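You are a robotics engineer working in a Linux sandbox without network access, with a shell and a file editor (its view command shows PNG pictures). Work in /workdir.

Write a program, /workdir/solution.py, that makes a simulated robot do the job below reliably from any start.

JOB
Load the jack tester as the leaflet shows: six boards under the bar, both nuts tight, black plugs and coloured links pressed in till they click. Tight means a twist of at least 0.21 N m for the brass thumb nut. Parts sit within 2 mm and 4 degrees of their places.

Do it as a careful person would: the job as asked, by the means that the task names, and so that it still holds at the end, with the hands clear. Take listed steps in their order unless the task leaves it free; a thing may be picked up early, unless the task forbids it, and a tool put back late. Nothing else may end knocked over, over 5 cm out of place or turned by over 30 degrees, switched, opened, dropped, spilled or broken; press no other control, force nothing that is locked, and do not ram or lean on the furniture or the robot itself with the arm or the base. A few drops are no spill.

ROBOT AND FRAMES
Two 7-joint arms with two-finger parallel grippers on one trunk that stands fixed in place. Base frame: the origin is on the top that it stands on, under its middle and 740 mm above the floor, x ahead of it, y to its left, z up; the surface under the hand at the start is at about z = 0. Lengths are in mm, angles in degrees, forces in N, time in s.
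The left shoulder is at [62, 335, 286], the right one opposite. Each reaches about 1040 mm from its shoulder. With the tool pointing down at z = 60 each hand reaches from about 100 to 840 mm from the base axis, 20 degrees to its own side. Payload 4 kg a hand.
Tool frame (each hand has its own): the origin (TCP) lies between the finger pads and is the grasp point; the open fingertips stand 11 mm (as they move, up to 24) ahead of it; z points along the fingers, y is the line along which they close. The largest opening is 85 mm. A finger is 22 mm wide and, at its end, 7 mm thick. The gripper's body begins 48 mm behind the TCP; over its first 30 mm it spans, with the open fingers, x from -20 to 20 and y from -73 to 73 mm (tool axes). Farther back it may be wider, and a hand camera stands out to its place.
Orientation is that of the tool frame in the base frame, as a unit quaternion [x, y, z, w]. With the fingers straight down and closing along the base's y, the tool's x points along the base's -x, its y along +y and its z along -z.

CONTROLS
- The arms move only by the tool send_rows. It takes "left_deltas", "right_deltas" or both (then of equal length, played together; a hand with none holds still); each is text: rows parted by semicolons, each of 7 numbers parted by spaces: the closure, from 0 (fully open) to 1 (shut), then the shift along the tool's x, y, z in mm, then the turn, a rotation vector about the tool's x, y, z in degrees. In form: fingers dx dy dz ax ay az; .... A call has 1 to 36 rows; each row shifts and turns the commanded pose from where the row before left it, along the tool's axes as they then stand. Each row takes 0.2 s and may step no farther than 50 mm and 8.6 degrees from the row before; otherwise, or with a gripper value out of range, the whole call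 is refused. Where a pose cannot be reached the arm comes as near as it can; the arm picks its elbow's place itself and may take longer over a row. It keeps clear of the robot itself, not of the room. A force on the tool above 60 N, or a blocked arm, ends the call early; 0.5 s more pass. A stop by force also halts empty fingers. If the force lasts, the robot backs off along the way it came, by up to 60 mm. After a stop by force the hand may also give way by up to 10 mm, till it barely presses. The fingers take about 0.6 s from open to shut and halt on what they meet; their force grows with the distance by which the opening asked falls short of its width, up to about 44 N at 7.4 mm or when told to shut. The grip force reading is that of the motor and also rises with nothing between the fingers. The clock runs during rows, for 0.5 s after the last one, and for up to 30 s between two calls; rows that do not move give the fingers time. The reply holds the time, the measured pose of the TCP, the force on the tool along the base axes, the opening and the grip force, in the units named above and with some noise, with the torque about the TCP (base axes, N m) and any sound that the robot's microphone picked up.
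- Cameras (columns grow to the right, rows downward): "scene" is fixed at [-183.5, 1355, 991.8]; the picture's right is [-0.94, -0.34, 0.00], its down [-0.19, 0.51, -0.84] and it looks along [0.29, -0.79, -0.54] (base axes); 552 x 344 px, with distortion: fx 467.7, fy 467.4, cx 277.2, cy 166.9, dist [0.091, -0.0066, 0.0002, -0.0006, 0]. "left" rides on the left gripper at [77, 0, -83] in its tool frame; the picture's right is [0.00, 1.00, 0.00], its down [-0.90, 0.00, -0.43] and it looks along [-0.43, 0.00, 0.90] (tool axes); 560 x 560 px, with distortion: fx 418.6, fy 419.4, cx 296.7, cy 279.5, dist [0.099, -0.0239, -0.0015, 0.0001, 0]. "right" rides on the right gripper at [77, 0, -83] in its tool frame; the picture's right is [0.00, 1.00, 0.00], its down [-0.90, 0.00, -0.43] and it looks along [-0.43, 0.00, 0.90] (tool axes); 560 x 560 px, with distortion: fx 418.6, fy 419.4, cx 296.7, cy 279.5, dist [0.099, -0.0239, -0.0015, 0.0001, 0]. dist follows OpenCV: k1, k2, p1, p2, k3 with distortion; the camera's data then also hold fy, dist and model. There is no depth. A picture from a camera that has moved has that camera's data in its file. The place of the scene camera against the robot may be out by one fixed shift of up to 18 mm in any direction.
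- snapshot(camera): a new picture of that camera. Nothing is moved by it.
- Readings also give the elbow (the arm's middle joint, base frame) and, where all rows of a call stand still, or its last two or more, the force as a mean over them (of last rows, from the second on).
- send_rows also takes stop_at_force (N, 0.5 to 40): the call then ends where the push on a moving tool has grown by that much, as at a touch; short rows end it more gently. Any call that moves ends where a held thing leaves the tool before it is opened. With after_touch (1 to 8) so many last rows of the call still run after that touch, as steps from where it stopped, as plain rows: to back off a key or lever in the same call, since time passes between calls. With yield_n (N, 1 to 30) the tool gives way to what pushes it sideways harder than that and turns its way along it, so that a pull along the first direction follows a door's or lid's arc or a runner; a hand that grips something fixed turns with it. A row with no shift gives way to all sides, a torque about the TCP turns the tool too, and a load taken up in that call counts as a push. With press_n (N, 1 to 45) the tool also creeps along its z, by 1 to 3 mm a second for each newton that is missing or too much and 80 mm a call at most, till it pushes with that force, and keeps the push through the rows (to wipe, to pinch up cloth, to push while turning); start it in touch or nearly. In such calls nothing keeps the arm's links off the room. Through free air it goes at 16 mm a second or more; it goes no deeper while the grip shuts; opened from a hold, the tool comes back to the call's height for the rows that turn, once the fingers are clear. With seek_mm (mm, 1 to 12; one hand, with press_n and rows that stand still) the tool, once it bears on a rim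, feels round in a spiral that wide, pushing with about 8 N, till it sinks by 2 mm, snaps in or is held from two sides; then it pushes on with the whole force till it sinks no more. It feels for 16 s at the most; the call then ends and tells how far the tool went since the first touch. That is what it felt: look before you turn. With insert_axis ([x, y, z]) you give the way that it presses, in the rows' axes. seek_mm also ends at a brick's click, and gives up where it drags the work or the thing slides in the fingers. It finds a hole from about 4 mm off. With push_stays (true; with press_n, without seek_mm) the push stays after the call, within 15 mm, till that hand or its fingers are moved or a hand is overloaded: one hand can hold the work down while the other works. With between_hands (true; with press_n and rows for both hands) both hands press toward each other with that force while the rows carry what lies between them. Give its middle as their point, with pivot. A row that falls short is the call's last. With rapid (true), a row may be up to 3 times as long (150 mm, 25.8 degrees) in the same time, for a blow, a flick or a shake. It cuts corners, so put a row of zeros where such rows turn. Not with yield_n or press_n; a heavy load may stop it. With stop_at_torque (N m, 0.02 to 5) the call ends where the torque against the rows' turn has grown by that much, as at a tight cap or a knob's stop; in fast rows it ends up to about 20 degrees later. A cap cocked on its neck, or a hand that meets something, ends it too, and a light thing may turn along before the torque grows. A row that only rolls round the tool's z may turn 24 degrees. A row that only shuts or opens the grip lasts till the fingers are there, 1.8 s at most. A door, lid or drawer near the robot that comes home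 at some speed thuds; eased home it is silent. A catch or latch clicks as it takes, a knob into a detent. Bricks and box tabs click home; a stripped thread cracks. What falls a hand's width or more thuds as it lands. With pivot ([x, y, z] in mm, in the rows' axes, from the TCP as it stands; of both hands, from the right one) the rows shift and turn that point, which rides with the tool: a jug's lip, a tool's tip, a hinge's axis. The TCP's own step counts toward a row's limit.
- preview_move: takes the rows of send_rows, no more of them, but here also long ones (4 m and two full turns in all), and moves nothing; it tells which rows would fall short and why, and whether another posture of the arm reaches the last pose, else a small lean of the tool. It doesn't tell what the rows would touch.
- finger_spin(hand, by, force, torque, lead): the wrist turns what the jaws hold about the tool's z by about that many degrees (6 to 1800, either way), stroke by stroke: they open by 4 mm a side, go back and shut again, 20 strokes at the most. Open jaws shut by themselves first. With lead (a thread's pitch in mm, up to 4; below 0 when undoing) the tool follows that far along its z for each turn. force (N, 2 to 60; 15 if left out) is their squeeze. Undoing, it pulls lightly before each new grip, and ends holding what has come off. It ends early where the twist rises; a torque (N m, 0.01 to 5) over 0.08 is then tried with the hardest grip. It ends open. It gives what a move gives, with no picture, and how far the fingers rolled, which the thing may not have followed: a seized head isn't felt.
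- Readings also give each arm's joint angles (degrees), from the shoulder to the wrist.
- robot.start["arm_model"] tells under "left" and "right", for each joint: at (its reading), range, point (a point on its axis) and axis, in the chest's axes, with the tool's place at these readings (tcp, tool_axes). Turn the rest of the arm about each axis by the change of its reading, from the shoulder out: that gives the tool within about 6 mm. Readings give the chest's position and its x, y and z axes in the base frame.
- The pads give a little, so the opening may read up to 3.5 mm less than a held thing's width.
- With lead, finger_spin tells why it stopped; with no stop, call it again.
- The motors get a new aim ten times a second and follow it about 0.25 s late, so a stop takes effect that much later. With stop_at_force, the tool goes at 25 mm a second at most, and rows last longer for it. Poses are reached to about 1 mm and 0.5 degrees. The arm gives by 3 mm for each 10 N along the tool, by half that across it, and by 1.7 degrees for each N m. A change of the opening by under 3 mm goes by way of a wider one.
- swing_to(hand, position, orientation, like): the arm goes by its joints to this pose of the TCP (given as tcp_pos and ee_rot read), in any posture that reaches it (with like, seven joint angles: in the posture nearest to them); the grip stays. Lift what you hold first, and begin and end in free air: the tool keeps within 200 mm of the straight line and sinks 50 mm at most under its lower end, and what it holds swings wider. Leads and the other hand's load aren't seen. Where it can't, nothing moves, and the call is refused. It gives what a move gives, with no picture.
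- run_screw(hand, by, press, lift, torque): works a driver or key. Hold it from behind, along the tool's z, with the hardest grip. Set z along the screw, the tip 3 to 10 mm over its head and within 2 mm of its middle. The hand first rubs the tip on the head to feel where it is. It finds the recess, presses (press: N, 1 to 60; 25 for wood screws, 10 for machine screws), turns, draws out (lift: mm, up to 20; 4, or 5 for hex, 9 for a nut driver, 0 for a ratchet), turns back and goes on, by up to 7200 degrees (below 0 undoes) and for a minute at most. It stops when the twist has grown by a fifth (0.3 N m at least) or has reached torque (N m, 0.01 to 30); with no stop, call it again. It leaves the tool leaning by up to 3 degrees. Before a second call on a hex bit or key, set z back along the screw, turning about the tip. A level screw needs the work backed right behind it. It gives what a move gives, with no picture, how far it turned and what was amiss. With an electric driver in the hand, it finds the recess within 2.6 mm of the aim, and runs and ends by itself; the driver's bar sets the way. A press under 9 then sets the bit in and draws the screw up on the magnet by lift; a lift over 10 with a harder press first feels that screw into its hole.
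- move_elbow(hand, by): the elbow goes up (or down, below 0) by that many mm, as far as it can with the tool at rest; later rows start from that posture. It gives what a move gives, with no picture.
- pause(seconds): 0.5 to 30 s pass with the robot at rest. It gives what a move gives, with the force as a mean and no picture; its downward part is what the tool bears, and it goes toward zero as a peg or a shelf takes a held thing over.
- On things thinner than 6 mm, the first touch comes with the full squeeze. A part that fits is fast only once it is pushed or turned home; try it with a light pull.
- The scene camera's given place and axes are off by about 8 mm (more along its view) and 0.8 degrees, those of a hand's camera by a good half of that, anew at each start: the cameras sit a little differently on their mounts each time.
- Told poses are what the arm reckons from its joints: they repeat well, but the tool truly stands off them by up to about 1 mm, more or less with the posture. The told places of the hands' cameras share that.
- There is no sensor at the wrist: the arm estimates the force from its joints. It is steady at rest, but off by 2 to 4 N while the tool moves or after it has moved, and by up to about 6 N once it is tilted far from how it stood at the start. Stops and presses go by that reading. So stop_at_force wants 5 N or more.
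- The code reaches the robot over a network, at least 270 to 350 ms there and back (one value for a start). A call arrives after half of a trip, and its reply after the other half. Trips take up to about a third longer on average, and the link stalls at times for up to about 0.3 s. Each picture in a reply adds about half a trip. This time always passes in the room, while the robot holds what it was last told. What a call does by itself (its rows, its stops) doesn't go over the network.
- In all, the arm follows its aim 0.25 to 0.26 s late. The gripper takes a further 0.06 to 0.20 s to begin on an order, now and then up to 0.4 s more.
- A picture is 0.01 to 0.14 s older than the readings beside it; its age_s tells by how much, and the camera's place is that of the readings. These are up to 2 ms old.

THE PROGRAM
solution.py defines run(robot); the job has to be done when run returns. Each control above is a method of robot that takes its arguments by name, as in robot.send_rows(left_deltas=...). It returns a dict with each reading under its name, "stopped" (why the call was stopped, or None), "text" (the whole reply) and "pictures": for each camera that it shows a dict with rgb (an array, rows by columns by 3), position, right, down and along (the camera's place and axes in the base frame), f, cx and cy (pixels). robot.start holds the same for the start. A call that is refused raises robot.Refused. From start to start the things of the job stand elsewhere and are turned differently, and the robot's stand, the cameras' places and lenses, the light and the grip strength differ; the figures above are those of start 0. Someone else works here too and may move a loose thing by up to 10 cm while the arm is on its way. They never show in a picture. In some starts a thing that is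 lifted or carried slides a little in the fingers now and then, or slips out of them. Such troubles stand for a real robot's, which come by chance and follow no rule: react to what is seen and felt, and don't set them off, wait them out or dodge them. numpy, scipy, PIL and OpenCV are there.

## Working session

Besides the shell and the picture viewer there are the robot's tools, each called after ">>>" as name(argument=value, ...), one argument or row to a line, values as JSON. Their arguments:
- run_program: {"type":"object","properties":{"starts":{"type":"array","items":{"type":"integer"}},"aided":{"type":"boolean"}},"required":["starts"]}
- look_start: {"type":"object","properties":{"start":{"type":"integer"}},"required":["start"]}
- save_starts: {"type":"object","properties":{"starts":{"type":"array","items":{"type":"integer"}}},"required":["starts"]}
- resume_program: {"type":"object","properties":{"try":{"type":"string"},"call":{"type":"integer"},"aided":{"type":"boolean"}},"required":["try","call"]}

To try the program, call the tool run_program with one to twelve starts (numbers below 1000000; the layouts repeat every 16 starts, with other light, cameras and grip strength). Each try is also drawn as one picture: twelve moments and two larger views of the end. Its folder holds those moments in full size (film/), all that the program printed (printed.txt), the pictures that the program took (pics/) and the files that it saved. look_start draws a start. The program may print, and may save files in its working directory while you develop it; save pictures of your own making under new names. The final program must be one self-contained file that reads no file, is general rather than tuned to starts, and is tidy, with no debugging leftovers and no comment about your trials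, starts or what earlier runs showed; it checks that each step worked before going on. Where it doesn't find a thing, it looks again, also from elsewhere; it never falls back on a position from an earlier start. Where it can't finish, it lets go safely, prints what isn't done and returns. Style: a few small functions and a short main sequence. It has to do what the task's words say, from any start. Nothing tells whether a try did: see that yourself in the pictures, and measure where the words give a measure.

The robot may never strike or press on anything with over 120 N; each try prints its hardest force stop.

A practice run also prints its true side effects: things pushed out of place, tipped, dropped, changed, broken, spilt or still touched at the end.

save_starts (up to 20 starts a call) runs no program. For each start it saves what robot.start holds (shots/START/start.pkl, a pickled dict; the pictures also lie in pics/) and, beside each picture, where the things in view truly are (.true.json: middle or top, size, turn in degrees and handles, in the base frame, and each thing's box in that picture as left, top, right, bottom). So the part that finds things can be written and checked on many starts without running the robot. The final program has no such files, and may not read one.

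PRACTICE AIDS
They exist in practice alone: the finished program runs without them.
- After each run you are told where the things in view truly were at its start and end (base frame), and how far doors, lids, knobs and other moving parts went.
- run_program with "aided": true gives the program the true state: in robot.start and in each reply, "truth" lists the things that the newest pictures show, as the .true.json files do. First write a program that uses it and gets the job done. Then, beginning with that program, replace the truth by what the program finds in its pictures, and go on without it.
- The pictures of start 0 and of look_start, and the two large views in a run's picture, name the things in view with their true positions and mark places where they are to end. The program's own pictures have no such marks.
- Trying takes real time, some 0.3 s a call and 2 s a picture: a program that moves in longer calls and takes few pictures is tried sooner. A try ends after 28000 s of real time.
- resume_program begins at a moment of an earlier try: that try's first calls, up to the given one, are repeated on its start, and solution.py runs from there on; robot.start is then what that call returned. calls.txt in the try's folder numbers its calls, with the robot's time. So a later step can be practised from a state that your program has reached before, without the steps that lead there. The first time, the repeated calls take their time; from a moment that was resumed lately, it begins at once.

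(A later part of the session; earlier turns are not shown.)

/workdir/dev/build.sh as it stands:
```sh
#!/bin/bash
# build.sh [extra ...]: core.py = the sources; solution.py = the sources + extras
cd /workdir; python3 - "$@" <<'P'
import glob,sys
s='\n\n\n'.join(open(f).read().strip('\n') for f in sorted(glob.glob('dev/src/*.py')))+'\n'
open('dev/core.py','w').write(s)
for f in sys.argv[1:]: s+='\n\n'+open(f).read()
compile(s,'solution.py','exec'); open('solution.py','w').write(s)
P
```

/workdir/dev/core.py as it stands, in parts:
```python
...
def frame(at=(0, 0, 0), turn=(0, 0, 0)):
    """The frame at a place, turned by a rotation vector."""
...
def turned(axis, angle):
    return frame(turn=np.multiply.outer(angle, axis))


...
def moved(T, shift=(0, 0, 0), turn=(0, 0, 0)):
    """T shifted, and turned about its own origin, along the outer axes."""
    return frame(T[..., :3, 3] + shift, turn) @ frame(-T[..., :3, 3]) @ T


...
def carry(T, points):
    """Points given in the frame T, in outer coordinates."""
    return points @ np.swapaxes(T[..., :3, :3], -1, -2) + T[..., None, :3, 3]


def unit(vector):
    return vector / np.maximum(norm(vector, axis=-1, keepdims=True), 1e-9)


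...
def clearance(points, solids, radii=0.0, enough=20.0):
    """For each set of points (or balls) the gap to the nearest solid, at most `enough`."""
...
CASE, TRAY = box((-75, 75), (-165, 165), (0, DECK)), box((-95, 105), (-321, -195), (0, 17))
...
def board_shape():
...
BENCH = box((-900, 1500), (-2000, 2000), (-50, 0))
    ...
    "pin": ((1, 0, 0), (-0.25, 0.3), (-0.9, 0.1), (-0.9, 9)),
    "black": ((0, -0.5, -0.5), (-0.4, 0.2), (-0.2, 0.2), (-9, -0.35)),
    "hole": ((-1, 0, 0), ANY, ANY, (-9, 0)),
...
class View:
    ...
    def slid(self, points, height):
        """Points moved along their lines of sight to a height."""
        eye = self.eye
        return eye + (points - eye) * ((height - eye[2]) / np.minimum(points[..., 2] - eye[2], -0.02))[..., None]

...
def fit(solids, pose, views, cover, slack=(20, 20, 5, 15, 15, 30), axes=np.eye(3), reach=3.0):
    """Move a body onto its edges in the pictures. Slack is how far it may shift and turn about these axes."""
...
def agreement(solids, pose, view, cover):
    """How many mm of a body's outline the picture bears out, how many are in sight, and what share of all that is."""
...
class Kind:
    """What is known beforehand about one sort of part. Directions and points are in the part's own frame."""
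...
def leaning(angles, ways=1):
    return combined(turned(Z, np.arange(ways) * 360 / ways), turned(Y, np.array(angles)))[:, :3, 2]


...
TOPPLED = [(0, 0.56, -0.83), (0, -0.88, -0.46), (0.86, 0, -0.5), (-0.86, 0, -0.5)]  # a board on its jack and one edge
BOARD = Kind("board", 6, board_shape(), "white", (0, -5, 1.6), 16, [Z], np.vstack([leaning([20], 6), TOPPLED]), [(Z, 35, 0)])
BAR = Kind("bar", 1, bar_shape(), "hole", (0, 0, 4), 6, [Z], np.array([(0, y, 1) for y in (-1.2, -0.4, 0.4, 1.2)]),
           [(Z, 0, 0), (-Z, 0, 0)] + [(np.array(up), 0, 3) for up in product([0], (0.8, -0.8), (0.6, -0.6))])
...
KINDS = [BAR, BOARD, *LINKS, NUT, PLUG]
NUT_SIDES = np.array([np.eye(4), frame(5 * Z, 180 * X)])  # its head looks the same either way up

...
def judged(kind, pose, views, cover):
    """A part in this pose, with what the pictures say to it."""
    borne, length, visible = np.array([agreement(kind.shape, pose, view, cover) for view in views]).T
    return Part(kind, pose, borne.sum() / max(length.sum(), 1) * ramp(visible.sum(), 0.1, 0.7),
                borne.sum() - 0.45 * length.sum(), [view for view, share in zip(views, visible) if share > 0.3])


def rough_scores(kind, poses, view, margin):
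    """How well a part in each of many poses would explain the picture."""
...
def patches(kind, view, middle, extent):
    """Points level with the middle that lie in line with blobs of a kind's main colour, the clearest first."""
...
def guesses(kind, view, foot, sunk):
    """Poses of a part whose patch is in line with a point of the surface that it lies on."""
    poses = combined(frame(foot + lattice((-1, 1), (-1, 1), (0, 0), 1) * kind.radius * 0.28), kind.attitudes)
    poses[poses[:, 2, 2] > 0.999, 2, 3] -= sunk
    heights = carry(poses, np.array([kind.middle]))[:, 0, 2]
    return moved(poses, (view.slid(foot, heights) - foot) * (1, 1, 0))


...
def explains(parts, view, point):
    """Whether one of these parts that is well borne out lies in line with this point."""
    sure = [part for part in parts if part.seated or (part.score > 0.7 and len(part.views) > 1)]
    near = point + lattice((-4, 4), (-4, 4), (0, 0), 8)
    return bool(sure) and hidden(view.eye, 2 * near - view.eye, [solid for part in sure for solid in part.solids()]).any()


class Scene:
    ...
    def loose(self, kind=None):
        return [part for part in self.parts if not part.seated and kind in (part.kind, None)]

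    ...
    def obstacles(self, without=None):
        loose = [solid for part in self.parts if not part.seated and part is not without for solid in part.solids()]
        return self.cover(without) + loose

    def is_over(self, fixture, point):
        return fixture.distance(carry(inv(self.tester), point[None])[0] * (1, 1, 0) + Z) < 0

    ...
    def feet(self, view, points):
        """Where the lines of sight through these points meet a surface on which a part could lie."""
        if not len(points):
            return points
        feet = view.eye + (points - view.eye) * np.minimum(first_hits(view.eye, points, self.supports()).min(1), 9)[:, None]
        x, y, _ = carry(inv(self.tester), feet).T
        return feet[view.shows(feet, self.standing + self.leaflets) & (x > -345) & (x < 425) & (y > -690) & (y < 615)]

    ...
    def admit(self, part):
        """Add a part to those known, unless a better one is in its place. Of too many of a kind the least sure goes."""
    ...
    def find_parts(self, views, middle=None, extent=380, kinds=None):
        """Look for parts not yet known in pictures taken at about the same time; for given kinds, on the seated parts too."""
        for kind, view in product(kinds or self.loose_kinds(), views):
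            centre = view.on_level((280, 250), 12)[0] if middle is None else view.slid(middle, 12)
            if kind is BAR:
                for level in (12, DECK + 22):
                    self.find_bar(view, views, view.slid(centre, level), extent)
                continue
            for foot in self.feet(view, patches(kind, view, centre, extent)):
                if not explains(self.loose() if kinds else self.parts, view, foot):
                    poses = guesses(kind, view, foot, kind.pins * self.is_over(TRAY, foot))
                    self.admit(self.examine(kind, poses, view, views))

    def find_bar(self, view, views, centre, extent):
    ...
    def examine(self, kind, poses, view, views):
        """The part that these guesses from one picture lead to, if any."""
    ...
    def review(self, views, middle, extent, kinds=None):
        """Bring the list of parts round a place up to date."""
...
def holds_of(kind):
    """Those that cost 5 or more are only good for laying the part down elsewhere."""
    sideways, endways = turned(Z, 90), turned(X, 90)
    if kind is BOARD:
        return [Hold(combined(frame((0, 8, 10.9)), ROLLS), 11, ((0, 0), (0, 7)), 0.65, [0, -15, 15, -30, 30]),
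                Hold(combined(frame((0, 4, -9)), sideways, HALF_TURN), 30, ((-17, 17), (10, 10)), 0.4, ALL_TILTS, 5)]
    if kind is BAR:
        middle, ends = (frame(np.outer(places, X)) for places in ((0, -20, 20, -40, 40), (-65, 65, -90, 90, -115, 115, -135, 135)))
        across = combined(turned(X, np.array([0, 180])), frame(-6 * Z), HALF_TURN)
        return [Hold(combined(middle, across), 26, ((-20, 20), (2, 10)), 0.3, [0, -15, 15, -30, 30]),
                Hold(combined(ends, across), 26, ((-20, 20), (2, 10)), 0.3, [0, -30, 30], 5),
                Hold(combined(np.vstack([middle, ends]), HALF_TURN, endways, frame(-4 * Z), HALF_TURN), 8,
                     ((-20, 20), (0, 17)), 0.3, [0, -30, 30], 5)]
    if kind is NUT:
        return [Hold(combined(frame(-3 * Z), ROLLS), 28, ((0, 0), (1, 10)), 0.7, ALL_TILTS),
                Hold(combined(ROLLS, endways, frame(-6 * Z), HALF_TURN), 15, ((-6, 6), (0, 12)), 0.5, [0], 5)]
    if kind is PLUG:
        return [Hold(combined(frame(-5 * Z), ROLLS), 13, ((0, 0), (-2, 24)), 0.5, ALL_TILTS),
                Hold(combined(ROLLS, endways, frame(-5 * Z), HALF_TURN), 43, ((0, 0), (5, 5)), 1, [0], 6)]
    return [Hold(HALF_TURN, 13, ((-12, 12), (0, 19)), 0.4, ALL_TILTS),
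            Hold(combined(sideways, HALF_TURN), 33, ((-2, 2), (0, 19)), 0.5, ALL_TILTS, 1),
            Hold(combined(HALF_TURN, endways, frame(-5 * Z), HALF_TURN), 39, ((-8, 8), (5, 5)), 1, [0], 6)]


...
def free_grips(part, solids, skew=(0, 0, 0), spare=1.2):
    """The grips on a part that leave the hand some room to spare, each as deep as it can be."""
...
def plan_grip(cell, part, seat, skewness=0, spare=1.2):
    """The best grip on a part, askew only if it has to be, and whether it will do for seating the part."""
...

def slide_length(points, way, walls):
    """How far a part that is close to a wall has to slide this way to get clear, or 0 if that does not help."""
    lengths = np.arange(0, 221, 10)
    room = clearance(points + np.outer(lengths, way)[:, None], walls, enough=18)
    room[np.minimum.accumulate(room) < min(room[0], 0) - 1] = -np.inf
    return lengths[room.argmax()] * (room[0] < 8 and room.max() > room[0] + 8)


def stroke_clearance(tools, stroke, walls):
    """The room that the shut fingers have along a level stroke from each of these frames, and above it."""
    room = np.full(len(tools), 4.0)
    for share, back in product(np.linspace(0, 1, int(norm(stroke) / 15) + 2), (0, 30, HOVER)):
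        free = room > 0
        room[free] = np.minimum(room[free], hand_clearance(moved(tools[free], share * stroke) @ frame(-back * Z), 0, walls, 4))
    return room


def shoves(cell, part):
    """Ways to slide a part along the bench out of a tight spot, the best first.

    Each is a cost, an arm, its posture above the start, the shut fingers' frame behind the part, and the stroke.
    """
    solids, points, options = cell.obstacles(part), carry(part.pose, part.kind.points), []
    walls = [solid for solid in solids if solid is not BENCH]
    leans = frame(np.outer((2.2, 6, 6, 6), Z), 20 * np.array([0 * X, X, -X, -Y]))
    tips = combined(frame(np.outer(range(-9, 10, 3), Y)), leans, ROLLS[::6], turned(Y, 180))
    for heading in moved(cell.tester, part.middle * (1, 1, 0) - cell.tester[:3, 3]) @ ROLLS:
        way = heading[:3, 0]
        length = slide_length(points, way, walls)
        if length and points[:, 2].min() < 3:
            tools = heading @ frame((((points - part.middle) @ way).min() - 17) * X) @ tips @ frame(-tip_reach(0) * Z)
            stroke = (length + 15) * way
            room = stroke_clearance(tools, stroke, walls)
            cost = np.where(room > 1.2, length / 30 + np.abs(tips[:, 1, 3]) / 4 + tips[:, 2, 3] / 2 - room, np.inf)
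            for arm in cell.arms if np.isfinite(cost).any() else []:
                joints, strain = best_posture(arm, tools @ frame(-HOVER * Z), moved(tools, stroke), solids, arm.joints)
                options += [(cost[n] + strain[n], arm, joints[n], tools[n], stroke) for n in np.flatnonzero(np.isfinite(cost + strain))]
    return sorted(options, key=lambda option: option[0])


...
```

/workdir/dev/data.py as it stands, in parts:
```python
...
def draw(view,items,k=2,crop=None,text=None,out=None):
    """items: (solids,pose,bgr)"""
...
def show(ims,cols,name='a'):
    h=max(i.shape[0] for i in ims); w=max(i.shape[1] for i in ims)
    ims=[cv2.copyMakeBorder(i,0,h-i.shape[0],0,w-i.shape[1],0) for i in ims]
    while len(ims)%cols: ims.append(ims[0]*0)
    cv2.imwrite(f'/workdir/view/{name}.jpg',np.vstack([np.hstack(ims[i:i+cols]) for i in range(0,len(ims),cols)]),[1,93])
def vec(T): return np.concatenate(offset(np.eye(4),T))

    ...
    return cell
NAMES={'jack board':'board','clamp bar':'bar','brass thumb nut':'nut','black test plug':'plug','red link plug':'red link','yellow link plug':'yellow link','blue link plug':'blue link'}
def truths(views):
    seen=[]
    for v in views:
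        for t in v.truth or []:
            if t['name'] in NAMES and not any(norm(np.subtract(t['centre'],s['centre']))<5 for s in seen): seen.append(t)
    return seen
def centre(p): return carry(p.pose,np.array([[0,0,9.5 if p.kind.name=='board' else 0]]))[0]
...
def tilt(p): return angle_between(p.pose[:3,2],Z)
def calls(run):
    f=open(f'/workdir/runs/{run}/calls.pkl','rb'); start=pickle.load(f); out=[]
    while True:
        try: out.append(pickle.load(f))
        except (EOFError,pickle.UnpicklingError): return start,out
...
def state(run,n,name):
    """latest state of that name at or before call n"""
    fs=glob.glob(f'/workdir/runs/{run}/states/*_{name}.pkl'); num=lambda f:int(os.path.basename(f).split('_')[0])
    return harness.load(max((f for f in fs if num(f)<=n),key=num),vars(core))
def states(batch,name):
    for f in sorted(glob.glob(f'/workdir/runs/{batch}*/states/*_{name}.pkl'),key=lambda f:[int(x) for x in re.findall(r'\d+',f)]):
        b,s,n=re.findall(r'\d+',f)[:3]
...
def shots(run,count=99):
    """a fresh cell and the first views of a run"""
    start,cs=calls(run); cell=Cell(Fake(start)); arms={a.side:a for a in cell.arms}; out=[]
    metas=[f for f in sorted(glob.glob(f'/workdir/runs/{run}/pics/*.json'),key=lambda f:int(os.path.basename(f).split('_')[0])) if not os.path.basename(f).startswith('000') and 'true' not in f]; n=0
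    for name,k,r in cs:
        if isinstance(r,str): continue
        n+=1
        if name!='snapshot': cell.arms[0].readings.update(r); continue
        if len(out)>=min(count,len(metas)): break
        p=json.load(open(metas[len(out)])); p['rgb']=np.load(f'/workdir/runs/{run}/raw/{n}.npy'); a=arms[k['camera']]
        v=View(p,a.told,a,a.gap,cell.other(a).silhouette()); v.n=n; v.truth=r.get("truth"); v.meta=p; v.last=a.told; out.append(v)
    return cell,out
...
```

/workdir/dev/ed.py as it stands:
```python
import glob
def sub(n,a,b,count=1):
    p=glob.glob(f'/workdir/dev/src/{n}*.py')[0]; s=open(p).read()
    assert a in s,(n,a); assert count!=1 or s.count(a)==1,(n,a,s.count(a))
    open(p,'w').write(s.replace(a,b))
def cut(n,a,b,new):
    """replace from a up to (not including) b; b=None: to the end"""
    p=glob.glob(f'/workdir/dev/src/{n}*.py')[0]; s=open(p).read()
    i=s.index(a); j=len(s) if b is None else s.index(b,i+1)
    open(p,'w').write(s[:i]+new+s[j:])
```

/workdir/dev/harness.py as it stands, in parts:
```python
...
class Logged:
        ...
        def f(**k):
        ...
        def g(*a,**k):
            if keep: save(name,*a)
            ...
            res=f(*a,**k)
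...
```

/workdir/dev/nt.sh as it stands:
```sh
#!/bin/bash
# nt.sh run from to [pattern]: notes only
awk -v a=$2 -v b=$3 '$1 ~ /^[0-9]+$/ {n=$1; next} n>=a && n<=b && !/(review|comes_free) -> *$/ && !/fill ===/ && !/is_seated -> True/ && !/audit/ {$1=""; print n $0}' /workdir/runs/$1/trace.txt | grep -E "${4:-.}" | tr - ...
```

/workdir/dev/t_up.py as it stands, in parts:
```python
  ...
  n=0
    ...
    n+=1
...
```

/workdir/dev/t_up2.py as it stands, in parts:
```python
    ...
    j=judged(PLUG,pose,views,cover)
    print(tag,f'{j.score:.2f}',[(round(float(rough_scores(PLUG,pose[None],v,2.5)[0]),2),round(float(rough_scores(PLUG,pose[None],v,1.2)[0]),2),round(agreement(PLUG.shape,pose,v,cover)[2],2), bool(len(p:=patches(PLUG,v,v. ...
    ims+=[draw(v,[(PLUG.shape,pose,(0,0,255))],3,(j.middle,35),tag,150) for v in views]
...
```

View /workdir/view/c.jpg

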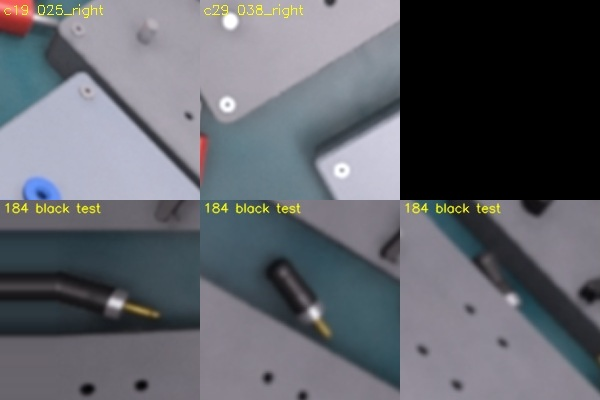

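```bash
cd /workdir/dev; python3 - <<'E'
from ed import *
sub('40','''(-0.4, 0.2), (-0.2, 0.2), (-9, -0.35)''','''(-0.36, 0.2), (-0.2, 0.2), (-9, -0.35)''')
E
./build.sh; python3 t_up.py | sed 's/np.float64//g' | awk '{print $1,$6,$7,$8}' | tr '\n' ' '; ./nt.sh 035_start178 130 260 '.' 170 | head -40; ls ../runs/035_start178 | head -20; python3 - <<'E'
from data import *
_,cs=calls('035_start178'); seen=[]
n=0
for name,k,r in cs:
    if isinstance(r,str): continue
    n+=1
    if n>150 and name=='snapshot':
        for t in r['truth']:
            if t['name']=='jack board' and not any(norm(np.subtract(t['centre'],s))<5 for s in seen): seen.append(t['centre']); print(n,t)
E
```

```text
187:734 (1.0), 180, (0.68), 187:740 (1.2), 180, (0.78), 187:749 (0.9), 180, (0.62), 187:758 (0.9), 180, (0.8), 187:859 (1.1), 180, (0.63), 187:886 (0.8), 180, (0.74), 187:895 (1.0), 180, (0.75), 187:1023 (0.8), 180, (0.62), 182:500 (1.6), 180, (0.74), 182:505 (1.8), 180, (0.79), 182:526 (1.3), 180, (0.6), 182:530 (1.2), 180, (0.57), 182:545 (2.6), 179, (0.69), 182:854 (1.1), 180, (0.57), 182:867 (1.7), 180, (0.67), 182:907 (1.1), 180, (0.61), 205:842 (0.7), 180, (0.84), 205:846 (0.8), 180, (0.77), 205:1117 (0.8), 180, (0.65), 205:1133 (0.8), 180, (0.72), 205:1284 (0.8), 180, (0.67), 205:1300 (0.2), 180, (0.63), 205:1462 (0.8), 180, (0.71), 205:1474 (0.7), 180, (0.77), 138 take board[119,288,4]t9s0.75
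138 take_hold left w11 gap21 cost0.4 tilt9 skew[0. 0.] at[442.9 390. 38.4]
153 INJECT board [283.9 74.3 76.6]
156 PRINT Trying again: the board slipped out of the fingers.
163 review -> -board[-26,-20,75]t0s0.00
167 PRINT Trying again: no board is where one was expected.
172 take board[-14,212,6]t0s0.85
172 take_hold right w11 gap21 cost1.7 tilt0 skew[0. 0.] at[296.5 300.1 41.1]
195 measure_load -> board lean0 nv2 s0.72 [-0.3 0.1 0.3 0.2 0.9 -0.7]
201 lower -> [ 0.4 0.2 2.1 -0. 0.1 -0. ]
202 set_in -> True [ 0.1 0.2 -0. 0.2 -0.4 0.2]
212 take board[-204,118,0]t0s0.88
212 take_hold right w11 gap21 cost1.6 tilt15 skew[0. 0.] at[109.3 218.3 37. ]
228 measure_load -> board lean15 nv2 s0.36 [ 0.3 -0. 0.1 0.1 -0. -0.1]
233 lower -> [0.1 0.2 0.2 0.2 0. 0.3]
233 set_in -> True [0.1 0.2 0.2 0.2 0. 0.3]
calls.pkl
calls.txt
film
film.png
pics
printed.txt
raw
solution.py
states
trace.txt
161 {'name': 'jack board', 'centre': [111.0, 213.0, 9.0], 'size': [30.0, 44.0, 19.0], 'yaw': -1.0, 'tilt': 0, 'foot_top_z': [0.0, 19.0]}
161 {'name': 'jack board', 'centre': [300.0, 306.0, 15.0], 'size': [30.0, 44.0, 19.0], 'yaw': 147.0, 'tilt': 0, 'foot_top_z': [6.0, 25.0]}
161 {'name': 'jack board', 'centre': [289.0, 115.0, 45.0], 'size': [30.0, 44.0, 19.0], 'yaw': -90.0, 'tilt': 0, 'foot_top_z': [36.0, 55.0]}
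161 {'name': 'jack board', 'centre': [289.0, 155.0, 45.0], 'size': [30.0, 44.0, 19.0], 'yaw': -90.0, 'tilt': 0, 'foot_top_z': [36.0, 55.0]}
161 {'name': 'jack board', 'centre': [222.0, 129.0, 24.0], 'size': [30.0, 44.0, 19.0], 'yaw': -88.0, 'tilt': 61, 'foot_top_z': [0.0, 48.0]}
161 {'name': 'jack board', 'centre': [289.0, 195.0, 45.0], 'size': [30.0, 44.0, 19.0], 'yaw': -90.0, 'tilt': 0, 'foot_top_z': [36.0, 55.0]}
193 {'name': 'jack board', 'centre': [289.0, 75.0, 74.0], 'size': [30.0, 44.0, 19.0], 'yaw': -90.0, 'tilt': 0, 'foot_top_z': [65.0, 84.0]}
206 {'name': 'jack board', 'centre': [289.0, 75.0, 45.0], 'size': [30.0, 44.0, 19.0], 'yaw': -90.0, 'tilt': 0, 'foot_top_z': [36.0, 55.0]}
226 {'name': 'jack board', 'centre': [288.0, 35.0, 74.0], 'size': [30.0, 44.0, 19.0], 'yaw': -90.0, 'tilt': 1, 'foot_top_z': [64.0, 83.0]}
237 {'name': 'jack board', 'centre': [289.0, 35.0, 45.0], 'size': [30.0, 44.0, 19.0], 'yaw': -90.0, 'tilt': 0, 'foot_top_z': [36.0, 55.0]}
```

```bash
cd /workdir/dev; FAR=400 python3 crop.py 035_start178 222 129 24 50 156 729 12
```

```text
261 261
28
```

View /workdir/view/a.jpg

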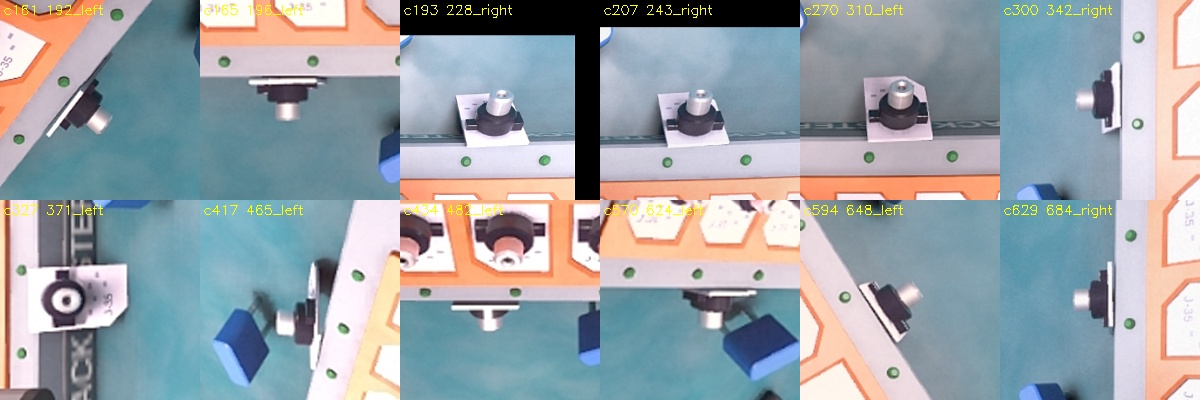

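```bash
cd /workdir/dev; python3 - <<'E'
from ed import *
sub('50','''BOARD = Kind("board", 6, board_shape(), "white", (0, -5, 1.6), 16, [Z], np.vstack([leaning([20], 6), TOPPLED]), [(Z, 35, 0)])''','''BOARD = Kind("board", 6, board_shape(), "white", (0, -5, 1.6), 16, [Z],
             np.vstack([leaning([20], 6), leaning([45, 70], 4), TOPPLED]), [(Z, 35, 0)])''')
E
./build.sh; cat > t_find.py <<'E'
"""t_find.py run x y z [max]: do the reviews find what lies there?"""
from data import *
cv2.setNumThreads(1)
P=np.array(list(map(float,sys.argv[2:5]))); n=0
for tag,a in states(sys.argv[1],'review'):
    cell,views,mid=a[:3]; T=[t for t in truths(views[::-1]) if norm(t['centre']-P)<4]
    if not T or np.abs(P-mid)[:2].max()>a[3]: continue
    n+=1
    if n>int((sys.argv+[8])[5]): break
    t0=time.time(); cell.review(*a[1:]); ps=[p for p in cell.loose() if norm(p.middle-P)<30]
    print(tag,T[0]['tilt'],[f'{p.kind.name} d{norm(centre(p)-P):.1f} t{tilt(p):.0f} s{p.score:.2f} v{len(p.views)}' for p in ps],f'{time.time()-t0:.1f}s',end=' ')
    for p in ps[:1]:
        seat=next(s for ss in cell.steps for s in ss if s.kind is p.kind and not s.part); g,d=plan_grip(cell,p,seat,4)
        print(g and f'grip {g.arm.side} w{g.hold.width} c{g.cost:.1f} direct {d}',end='')
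    print(flush=True)
E
python3 t_find.py 035_start178 222 129 24 14; ./nt.sh 035_start184 260 330 '.' 170 | head -30
```

```text
178:163 61 [] 5.0s 
178:167 61 [] 12.8s 
178:272 61 [] 3.5s 
178:300 61 [] 2.5s 
178:434 61 [] 2.6s 
178:460 61 [] 2.5s 
178:596 61 [] 2.9s 
178:629 61 [] 1.9s 
261 take bar[140,0,21]t0s0.97
261 take_hold left w26 gap36 cost0.8 tilt15 skew[0. 0.] at[ 454.4 -101.7 40.6]
273 INJECT bar [ 373.6 -113.5 90.4]
276 PRINT Trying again: the bar slipped out of the fingers.
283 review -> -bar[59,-9,86]t0s0.00 +bar[100,-9,3]t1s0.92
287 PRINT Trying again: no bar is where one was expected.
291 take bar[100,-10,4]t0s0.83
291 PRINT Trying again: there is no room to grip the bar.
295 shove bar[100,-10,4]t0s0.84
295 shove -> False bar[100,-10,4]t0s0.84
295 take bar[100,-10,4]t0s0.84
295 PRINT Trying again: there is no room to grip the bar.
299 shove bar[100,-10,4]t0s0.86
299 shove -> False bar[100,-10,4]t0s0.86
299 take bar[100,-10,4]t0s0.86
299 PRINT Trying again: there is no room to grip the bar.
320 shove bar[100,-11,5]t0s0.85
320 shove -> False bar[100,-11,5]t0s0.85
320 take bar[100,-11,5]t0s0.85
320 PRINT Trying again: there is no room to grip the bar.
```

```bash
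cd /workdir/dev; cat > t_b2.py <<'E'
from data import *
cv2.setNumThreads(1)
P=np.array([222,129,24.]); ims=[]
pose=frame(P)@turned(Z,-88)@turned(X,61)@frame(-9.5*Z)
for tag,a in states('035_start178','review'):
    cell,views,mid=a[:3]
    if int(tag[4:])<160 or np.abs(P-mid)[:2].max()>a[3]+60: continue
    cover=cell.cover(); p=fit(BOARD.shape,pose,views,cover,(2,2,2,2,2,2)); j=judged(BOARD,p,views,cover)
    out=[]
    for v in views:
        pt=patches(BOARD,v,v.slid(j.middle,12),25); ft=cell.feet(v,pt)
        out.append(f"r{rough_scores(BOARD,p[None],v,2.5)[0]:.2f} vis{agreement(BOARD.shape,p,v,cover)[2]:.1f} patches{len(pt)} "+' '.join(f"foot z{f[2]:.0f} best{rough_scores(BOARD,guesses(BOARD,v,f,0),v,2.5).max():.2f}" for f in ft))
        ims.append(draw(v,[(BOARD.shape,p,(0,0,255))],3,(j.middle,45),tag,150))
    print(tag,np.abs(P-mid)[:2].max().round(),f'{j.score:.2f}',out)
show(ims[:32],8)
E
python3 t_b2.py
```

```text
178:163 62.0 0.45 ['r0.75 vis0.9 patches0 ', 'r0.63 vis1.0 patches0 ']
178:167 62.0 0.71 ['r0.62 vis1.0 patches1 foot z36 best0.60', 'r0.85 vis1.0 patches0 ']
178:212 111.0 0.34 ['r0.28 vis0.4 patches1 foot z0 best0.60', 'r0.00 vis0.0 patches0 ']
178:247 146.0 0.45 ['r0.13 vis0.4 patches0 ', 'r0.60 vis0.6 patches1 foot z36 best0.55']
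178:256 146.0 0.56 ['r0.65 vis1.0 patches1 foot z36 best0.59', 'r0.48 vis0.6 patches0 ']
178:272 93.0 0.56 ['r0.75 vis1.0 patches1 foot z36 best0.55', 'r0.80 vis0.7 patches1 foot z36 best0.59']
178:292 177.0 0.00 ['r0.00 vis0.0 patches0 ', 'r0.00 vis0.0 patches0 ']
178:300 37.0 0.67 ['r0.83 vis1.0 patches1 foot z-0 best0.59', 'r0.66 vis1.0 patches1 foot z36 best0.54']
178:327 177.0 0.73 ['r0.00 vis0.0 patches0 ', 'r0.73 vis1.0 patches1 foot z0 best0.60']
178:409 146.0 0.66 ['r0.86 vis1.0 patches1 foot z36 best0.56', 'r0.57 vis0.5 patches1 foot z36 best0.54']
178:417 146.0 0.73 ['r0.50 vis0.0 patches1 foot z36 best0.56', 'r0.85 vis1.0 patches1 foot z36 best0.49']
178:434 93.0 0.53 ['r0.46 vis0.6 patches1 foot z36 best0.65', 'r0.32 vis0.5 patches2 foot z36 best0.43 foot z55 best0.43']
178:451 177.0 0.00 ['r0.00 vis0.0 patches0 ', 'r0.00 vis0.0 patches0 ']
178:460 37.0 0.47 ['r0.49 vis0.7 patches1 foot z36 best0.60', 'r0.80 vis0.6 patches1 foot z36 best0.68']
178:483 177.0 0.00 ['r0.00 vis0.0 patches0 ', 'r0.00 vis0.0 patches0 ']
178:570 146.0 0.45 ['r0.34 vis0.6 patches1 foot z36 best0.46', 'r0.65 vis0.6 patches0 ']
178:579 146.0 0.71 ['r0.85 vis1.0 patches1 foot z36 best0.65', 'r0.18 vis0.3 patches0 ']
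178:596 93.0 0.53 ['r0.71 vis1.0 patches1 foot z36 best0.54', 'r0.76 vis1.0 patches1 foot z36 best0.67']
178:620 177.0 0.00 ['r0.00 vis0.0 patches0 ', 'r0.00 vis0.0 patches0 ']
178:629 37.0 0.62 ['r0.81 vis1.0 patches0 ', 'r0.64 vis0.9 patches1 foot z36 best0.57']
178:655 177.0 0.79 ['r0.05 vis0.0 patches0 ', 'r0.68 vis0.7 patches1 foot z-0 best0.67']
```

View /workdir/view/a.jpg

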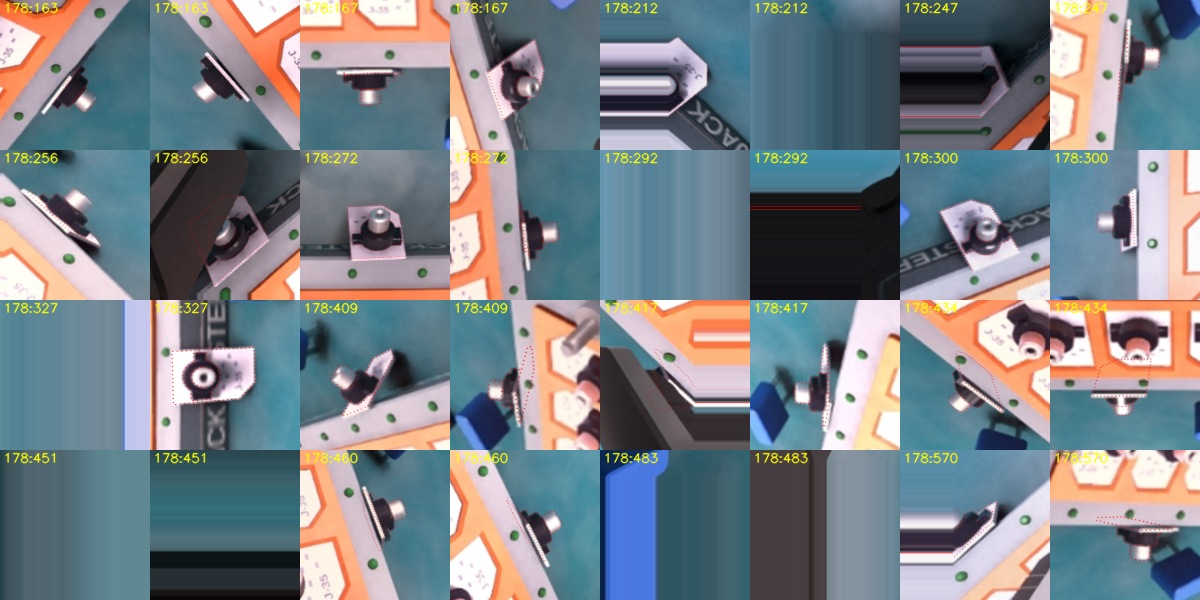

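```bash
cd /workdir/dev; python3 - <<'E'
from ed import *
sub('50','''NUT_SIDES = ''','''BOARD_BY_JACK = replace(BOARD, colour="black", middle=(0, 8, 6), radius=11)  # a second cue, for a board that is hard to find
NUT_SIDES = ''')
sub('50','''            for foot in self.feet(view, patches(kind, view, centre, extent)):
                if not explains(self.loose() if kinds else self.parts, view, foot):
                    poses = guesses(kind, view, foot, kind.pins * self.is_over(TRAY, foot))
                    self.admit(self.examine(kind, poses, view, views))
''','''            for cue in [kind] + [BOARD_BY_JACK] * (kinds == [BOARD]):
                for foot in self.feet(view, patches(cue, view, centre, extent)):
                    if not explains(self.loose() if kinds else self.parts, view, foot):
                        poses = guesses(cue, view, foot, kind.pins * self.is_over(TRAY, foot))
                        self.admit(self.examine(kind, poses, view, views))
''')
E
./build.sh; python3 t_find.py 035_start178 222 129 24 14;  S=400 FAR=400 python3 crop.py 035_start184 415 -115 4 190 283 300 3
```

```text
178:163 61 [] 4.8s 
178:167 61 [] 11.6s 
178:272 61 ['board d1.5 t60 s0.61 v2'] 6.3s grip right w11 c3.1 direct True
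178:300 61 ['board d1.5 t60 s0.69 v2'] 4.2s grip right w11 c2.6 direct True
178:434 61 ['board d2.4 t53 s0.62 v2'] 6.7s grip right w11 c3.9 direct True
178:460 61 ['board d2.0 t69 s0.77 v2'] 4.1s grip right w11 c4.7 direct True
178:596 61 ['board d1.5 t60 s0.56 v2'] 4.2s grip right w11 c3.2 direct True
178:629 61 ['board d1.4 t58 s0.59 v2'] 3.4s grip right w11 c2.6 direct True
177 177
9
```

View /workdir/view/a.jpg

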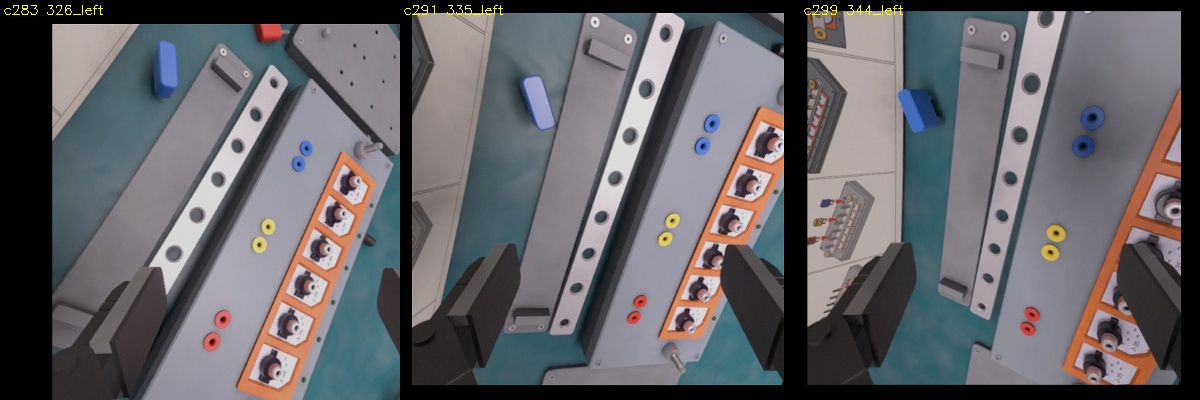

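```bash
cd /workdir/dev; sed -n 1,286p src/30_arm.py
```

```text
# ---------------------------------------------------------------- the arms

OPEN = 85.0
CAMERA = frame((77, 0, -83), (0, -25.45, 0)) @ turned(Z, 90)
SWIVELS = np.repeat([0, -25, 25, -50, 50, -80, 80], 2)
FLIPS = np.tile([1, -1], len(SWIVELS) // 2)


def tip_reach(gap):
    """How far the fingertips stand ahead of the TCP at an opening."""
    return np.sqrt(57.15 ** 2 - (gap / 2 - 6) ** 2) - 32.9


def closure(gap):
    return float(np.interp(gap, (0, 8.4, 17.2, 30, 42, 64.4, 85), (1, 0.9, 0.8, 0.65, 0.5, 0.25, 0)))


def finger_boxes(gap):
    """Pad, backing and knuckle of each finger as (x, y, z) ranges in the tool frame."""
    half, tip = gap / 2, tip_reach(gap)
    one = [((-11, 11), (half, half + 7), (tip - 38, tip)),
           ((-8, 8), (half + 7, half + 13.5), (tip - 38, tip - 4)),
           ((-19, 19), (half, half + 13), (tip - 52, tip - 38)),
           ((-14, 14), (half + 13, half + 31), (tip - 54, tip - 42))]
    return [(x, (side * y[0], side * y[1]), z) for side in (1, -1) for x, y, z in one]


def pad_shape():
    """The rubber pads of the open fingers."""
    corners = [(x * side, z) for side in (1, -1) for x, z in ((11, -26.8), (11, 9.6), (9.6, 11))]
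    return [Solid([(x, side * y, z) for x, z in corners for y in (42.6, 44)], "black") for side in (1, -1)]


@lru_cache(maxsize=None)
def finger_solids(gap):
    half, tip = gap / 2, tip_reach(gap)
    linkage = [(half, tip - 45), (half + 32, tip - 45), (68, -70), (66, -92), (6, -92)]
    return [box(*ranges) for ranges in finger_boxes(gap)] + [
        Solid([(x, side * y, z) for x in (-20, 20) for y, z in linkage]) for side in (1, -1)]


@lru_cache(maxsize=None)
def hand_balls(gap):
    """Middles and radii of balls that cover the gripper and its camera."""
    fingers = np.vstack([lattice(*ranges, step) for ranges, step in zip(finger_boxes(gap), 2 * (4.5, 6.5, 13, 13))])
    groups = [(fingers, 0),
              (lattice((-9, 9), (-56 - gap / 10, 56 + gap / 10), (-80, -59), 19), 13),
              (lattice((72, 91), (-7, 7), (-106, -91), 20), 13),
              (lattice((-48, -38), (-14, 14), (-110, -91), 20), 13),
              (lattice((50, 72), (-36, 36), (-156, -154), 24), 20),
              (np.outer((-118, -145, -175), Z), 43)]
    return (np.vstack([points for points, _ in groups]),
            np.concatenate([np.full(len(points), float(radius)) for points, radius in groups]))


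def hand_clearance(tools, gap, solids, enough=20.0):
    points, radii = hand_balls(round(gap))
    return clearance(carry(tools, points), solids, radii, enough)


def plane_turn(angle, i, j):
    """Rotation matrices that turn axis i toward axis j by angles in radians."""
    R = np.tile(np.eye(3), np.shape(angle) + (1, 1))
    R[..., i, i] = R[..., j, j] = np.cos(angle)
    R[..., j, i] = np.sin(angle)
    R[..., i, j] = -R[..., j, i]
    return R


def roll_and_bend(roll, bend):
    return plane_turn(roll, 0, 1) @ plane_turn(bend, 2, 0)


class Chain:
    """Kinematics of one arm, whose joints roll and bend in turn."""
    RADII = np.array([52, 52, 52, 55, 48, 46, 46, 48, 45, 44])

    def __init__(self, model, chest):
        points = np.array(model["point"] + [model["tcp"]]) + chest
        axes, tool = unit(np.array(model["axis"])), np.array(model["tool_axes"]).T
        for n, reading in enumerate(model["at"]):
            back = turned(axes[n], -reading)[:3, :3]
            points[n + 1:] = (points[n + 1:] - points[n]) @ back.T + points[n]
            axes[n + 1:], tool = axes[n + 1:] @ back.T, back @ tool
        self.signs, self.limits, self.tool_axes = np.sign(axes.sum(1)), np.array(model["range"]), tool.round()
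        self.shoulder = np.r_[points[0, :2], points[1, 2]]
        self.upper = np.array([0, points[2, 1] - points[0, 1], points[3, 2] - points[1, 2]])
        self.fore = np.array([0, points[5, 1] - points[2, 1], points[5, 2] - points[3, 2]])
        self.hand = points[7, 2] - points[5, 2]

    def forward(self, joints):
        """The tool frame, the elbow and the wrist."""
        t = np.moveaxis(np.radians(joints * self.signs), -1, 0)
        upper = roll_and_bend(t[0], t[1])
        fore = upper @ roll_and_bend(t[2], t[3])
        elbow = self.shoulder + upper @ self.upper
        wrist = elbow + fore @ self.fore
        tool = np.tile(np.eye(4), t.shape[1:] + (1, 1))
        tool[..., :3, :3] = fore @ roll_and_bend(t[4], t[5]) @ plane_turn(t[6], 0, 1) @ self.tool_axes
        tool[..., :3, 3] = wrist + tool[..., :3, 2] * self.hand
        return tool, elbow, wrist

    def inverse(self, tool, swivel=SWIVELS, flip=FLIPS):
        """Joint angles for each swivel of the upper arm and flip of the wrist; NaN out of reach."""
        tool = tool[..., None, :, :]
        w = tool[..., :3, 3] - tool[..., :3, 2] * self.hand - self.shoulder
        (_, ay, az), (_, by, bz) = self.upper, self.fore
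        t3 = np.radians(swivel) * self.signs[2]
        cos3, sin3 = np.cos(t3), np.sin(t3)
        rest = (np.sum(w * w, -1) - self.upper @ self.upper - self.fore @ self.fore) / 2 - ay * by * cos3
        with np.errstate(invalid="ignore"):
            t4 = np.arctan2(ay * sin3, az) + np.arccos(rest / (bz * np.hypot(az, ay * sin3)))
            vx, vy = bz * np.sin(t4) * cos3 - by * sin3, ay + by * cos3 + bz * np.sin(t4) * sin3
            out = np.sqrt(w[..., 0] ** 2 + w[..., 1] ** 2 - vy ** 2)
        t2 = np.arctan2(out, w[..., 2]) - np.arctan2(vx, az + bz * np.cos(t4))
        t1 = np.arctan2(w[..., 1], w[..., 0]) - np.arctan2(vy, out)
        t3 = np.broadcast_to(t3, t4.shape)
        M = np.swapaxes(roll_and_bend(t1, t2) @ roll_and_bend(t3, t4), -1, -2) @ tool[..., :3, :3] @ self.tool_axes.T
        t5 = np.arctan2(flip * M[..., 1, 2], flip * M[..., 0, 2])
        t6 = flip * np.arccos(np.clip(M[..., 2, 2], -1, 1))
        t7 = np.arctan2(flip * M[..., 2, 1], -flip * M[..., 2, 0])
        return (np.degrees(np.stack([t1, t2, t3, t4, t5, t6, t7], -1)) * self.signs + 180) % 360 - 180

    def like(self, joints, tool):
        """Joint angles for another tool frame in the same kind of posture."""
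        flip = 1 if joints[5] * self.signs[5] >= 0 else -1
        return self.inverse(tool, joints[2:3], np.array([flip]))[..., 0, :]

    def strain(self, joints):
        """A cost for awkward postures, infinite beyond the joints' ranges."""
        room = np.nan_to_num(np.minimum(joints - self.limits[:, 0], self.limits[:, 1] - joints), nan=-1)
        cost = np.maximum(0, 1 - room / (15, 15, 15, 6, 20, 12, 20)).sum(-1) * 2 + np.abs(joints[..., 2]) / 60
        cost += np.clip(1 - joints[..., 5] * self.signs[5] / 15, 0, 1) + np.maximum(0, 3 - joints[..., 3] / 12)
        return np.where(room.min(-1) > 1, cost, np.inf)

    def stroke_strain(self, start, end):
        """Postures at the start of a short straight stroke, and the cost of making it in each."""
        first, last = self.inverse(start), self.inverse(end)
        jump = np.nan_to_num(np.abs(first - last).max(-1))
        cost = np.maximum(self.strain(first), self.strain(last)) + jump / 60
        return first, np.where(jump < 70, cost, np.inf)

    def balls(self, joints):
        """Middles of balls, with RADII, that cover the arm from mid upper arm to the gripper."""
        tool, elbow, wrist = self.forward(joints)
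        middles = [self.shoulder + (elbow - self.shoulder) * k for k in (0.4, 0.6, 0.8, 1)]
        middles += [elbow + (wrist - elbow) * k for k in (0.25, 0.5, 0.75, 1)]
        return np.stack(middles + [wrist + tool[..., :3, 2] * k for k in (50, 100)], -2)


def rows_along(path, fingers):
    """Rows that lead from each frame of a path to the next."""
    steps = inv(path[:-1]) @ path[1:]
    turns = Rotation.from_matrix(steps[:, :3, :3]).as_rotvec(degrees=True)
    return np.c_[np.full(len(steps), fingers), steps[:, :3, 3], turns]


def straight(start, end, step):
    shift, turn = offset(start, end)
    count = int(max(norm(shift) / step, norm(turn) / 8.4)) + 1
    share = np.linspace(0, 1, count + 1)[:, None]
    return moved(start, share * shift, share * turn)


class Arm:
    """One arm with its gripper and camera."""

    def __init__(self, robot, side, readings):
        self.robot, self.side, self.readings = robot, side, readings
        self.chain = Chain(robot.start["arm_model"][side], robot.start["chest position"])
        x, y, z = self.chain.shoulder
        self.column = [post(x, y, 48, (0, 170)), box((x - 58, x), (y - 25, y + 25), (0, 100)),
                       capsule((x, y, 220), (x, y, z), 66)]
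        self.parked = np.array([np.sign(y) * 80, -3, 0, 112, 0, 71, 0]) * self.chain.signs
        self.mount, self.correction, self.gains = CAMERA, np.eye(4), np.float32((0.97, 1, 0.92))
        self.fingers = 0.0
        self.load, self.sounds, self.trail = None, [], []

    def read(self, name):
        return np.array(self.readings[f"{self.side}_{name}"], float)

    @property
    def tool(self):
        return self.correction @ self.told

    @property
    def told(self):
        return frame(self.read("tcp_pos"), Rotation.from_quat(self.read("ee_rot")).as_rotvec(degrees=True))

    @property
    def joints(self):
        return self.read("joint angles")

    @property
    def gap(self):
        return float(np.clip(self.read("finger_gap"), 0, OPEN))

    def solids(self, joints):
        tool, elbow, wrist = self.chain.forward(joints)
        return [capsule(self.chain.shoulder, elbow, 58), capsule(elbow, wrist, 56),
                capsule(wrist, tool[:3, 3] - 100 * tool[:3, 2], 48),
                box((-58, 102), (-48, 48), (-170, -80)).at(tool), box((-21, 21), (-75, 75), (-95, 25)).at(tool)]

    def silhouette(self):
        return self.solids(self.joints)[:-1] + placed(finger_solids(round(self.gap)), self.tool)

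    def room(self, joints, gap, solids, enough=25.0):
        """The clearance of the arm, its hand and its load in each posture."""
        tools = self.chain.forward(joints)[0]
        gaps = np.minimum(hand_clearance(tools, gap, solids, enough),
                          clearance(self.chain.balls(joints), solids, Chain.RADII, enough))
        if self.load:
            points = carry(tools @ self.load.in_hand, self.load.part.kind.points)
            gaps = np.minimum(gaps, clearance(points, solids, 0, enough))
        return gaps

    def call(self, control, **arguments):
        try:
            reply = getattr(self.robot, control)(**arguments)
        except self.robot.Refused as refusal:
            raise NoWay(f"{control} was refused: {refusal}") from refusal
        self.readings.update(reply)
        self.sounds += [reply["heard"]] if reply.get("heard") else []
        if self.load:
            part, width = self.load.part, self.load.hold.width
            part.pose = self.tool @ self.load.in_hand
            if self.gap < min(width - 4, 9):
                self.load = None
                raise Setback(f"the {part.kind.name} slipped out of the fingers")
        return reply

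    def play(self, rows, **options):
        for first in range(0, len(rows), 36):
            text = "; ".join(" ".join(f"{value:.4f}" for value in row) for row in rows[first:first + 36])
            reply = self.call("send_rows", **{f"{self.side}_deltas": text}, **options)
            if reply["stopped"]:
                break
        return reply

    def still(self, count):
        return np.tile([self.fingers, 0, 0, 0, 0, 0, 0], (count, 1))

    def glide(self, *goals, step=30.0, settle=1, **options):
        """Go straight from frame to frame."""
        starts = (self.tool,) + goals[:-1]
        rows = [rows_along(straight(a, b, step), self.fingers) for a, b in zip(starts, goals)]
        return self.play(np.vstack(rows + [self.still(settle)]), **options)

    def shift(self, by, **options):
        return self.glide(moved(self.tool, by), **options)

    def press(self, way, force, rows, **options):
        return self.play(self.still(rows), press_n=force, insert_axis=(way @ self.tool[:3, :3]).tolist(), **options)

    def line_up(self, goal):
        """Come as near to a frame close by as the play in the joints allows."""
        for gain in (1, 0.7, 0.6, 0.5, 0.5):
            shift, turn = offset(self.tool, goal)
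            if norm(shift * (1, 1, 0.4)) < 0.35 and norm(turn) < 0.4:
                break
            self.glide(moved(self.tool, gain * shift, gain * turn), step=12, settle=2)

    def set_gap(self, gap):
        self.fingers = closure(gap)
        return self.play(self.still(1))

    def is_at(self, tool, within=6.0):
        shift, turn = offset(self.tool, tool)
        return norm(shift) < within and norm(turn) < 2.5

    def swing(self, start, goal):
        """Go from one posture to another with all joints turning evenly, in halves if it cannot be done at once."""
        change, tool, reply = np.abs(goal - start), self.chain.forward(goal)[0], None
        if change[:6].max() < 15 and change[6] < 60:
            reply = self.glide(tool, step=20)
        elif change[0] < 70 and change[:6].max() < 110:
            with suppress(NoWay):
                reply = self.call("swing_to", hand=self.side, position=tool[:3, 3].tolist(), like=goal.tolist(),
                                  orientation=Rotation.from_matrix(tool[:3, :3]).as_quat().tolist())
        if reply is None:
            self.swing(start, (start + goal) / 2)
            self.swing((start + goal) / 2, goal)
        elif reply["stopped"]:
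            raise Setback(f"the {self.side} arm was stopped: {reply['stopped']}")
        elif not self.is_at(tool):
            raise NoWay(f"the {self.side} arm fell short")
```

```bash
cd /workdir/dev; python3 - <<'E'
from ed import *
cut('70','def slide_length','def stroke_clearance','''def slide_length(part, way, walls):
    """How far a part that is close to a wall has to slide this way to get clear, or at least to offer a grip; else 0."""
    lengths = np.arange(0, 221, 5)
    poses = moved(part.pose, np.outer(lengths, way))
    room = clearance(carry(poses, part.kind.points), walls, enough=18)
    room = room[np.minimum.accumulate(room) >= min(room[0], 0) - 1]
    if room[0] > 9 or len(room) < 3:
        return 0
    if room.max() > room[0] + 8:
        return lengths[room.argmax()]
    now, then = (free_grips(replace(part, pose=pose), walls + [BENCH]) for pose in poses[[0, len(room) - 1]])
    return lengths[len(room) - 1] if then and not now else 0


''')
sub('70','length = slide_length(points, way, walls)','length = slide_length(part, way, walls)')
sub('70','(-65, 65, -90, 90, -115, 115, -135, 135)','(-65, 65, -90, 90, -115, 115, -130, 130, -144, 144)')
E
./build.sh; cat > t_bar.py <<'E'
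from data import *
for n in (295,299,320):
    cell,part=state('035_start184',n,'shove')[:2]; t0=time.time()
    o=shoves(cell,part); print(n,len(o),f'{time.time()-t0:.1f}s')
    seen=set()
    for c,a,j,t,s in o:
        k=tuple(s.round())
        if k not in seen: seen.add(k); print('  ',round(c,1),a.side,(t-cell.tester)[:3,3],t[:3,2],s)
    if o:
        part.pose=moved(part.pose,o[0][4]-9*unit(o[0][4])); g,d=plan_grip(cell,part,cell.steps[1][0],4); print(g and (g.cost,(g.tool-cell.tester)[:3,3],g.gap),d)
E
python3 t_bar.py; cat x_exp.py
```

```text
295 0 1.7s
299 0 1.6s
320 0 1.5s

QUIET = False
def run(robot):
    import harness
    cell, seat = harness.load('/workdir/runs/033_start175/states/242_fill.pkl', globals(), robot)
    cell.looks = []
    do_step(cell, cell.steps[0])
```

```bash
cd /workdir/dev; cat > t_bar2.py <<'E'
from data import *
cell,part=state('035_start184',295,'shove')[:2]
solids=cell.obstacles(part); walls=[s for s in solids if s is not BENCH]
print(vec(inv(cell.tester)@part.pose))
for way in (Y,-Y):
    lengths = np.arange(0, 61, 5)
    poses = moved(part.pose, np.outer(lengths, way))
    print(clearance(carry(poses, part.kind.points), walls, enough=18))
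    print([len(free_grips(replace(part,pose=p),solids)) for p in poses],[len(free_grips(replace(part,pose=p),solids,spare=0.2)) for p in poses],slide_length(part,way,walls))
E
python3 t_bar2.py
```

```text
[100.22 -10.33   3.84  -0.    -0.   -91.16]
[ 1.76  1.76  1.9   1.9   2.05  2.19  2.33  2.33  2.47  2.62 -0.76 -2.16 -2.16]
[0, 0, 0, 0, 0, 0, 0, 0, 4, 4, 0, 4, 4] [0, 0, 0, 0, 0, 0, 0, 0, 4, 4, 0, 4, 4] 0
[ 1.76  1.76  1.76  1.75  1.75  1.75 -1.43 -6.3  -7.64 -7.64 -7.64 -7.64 -7.64]
[0, 0, 0, 0, 0, 0, 0, 0, 0, 0, 0, 0, 0] [0, 0, 0, 0, 0, 0, 0, 0, 0, 0, 0, 0, 0] 0
```

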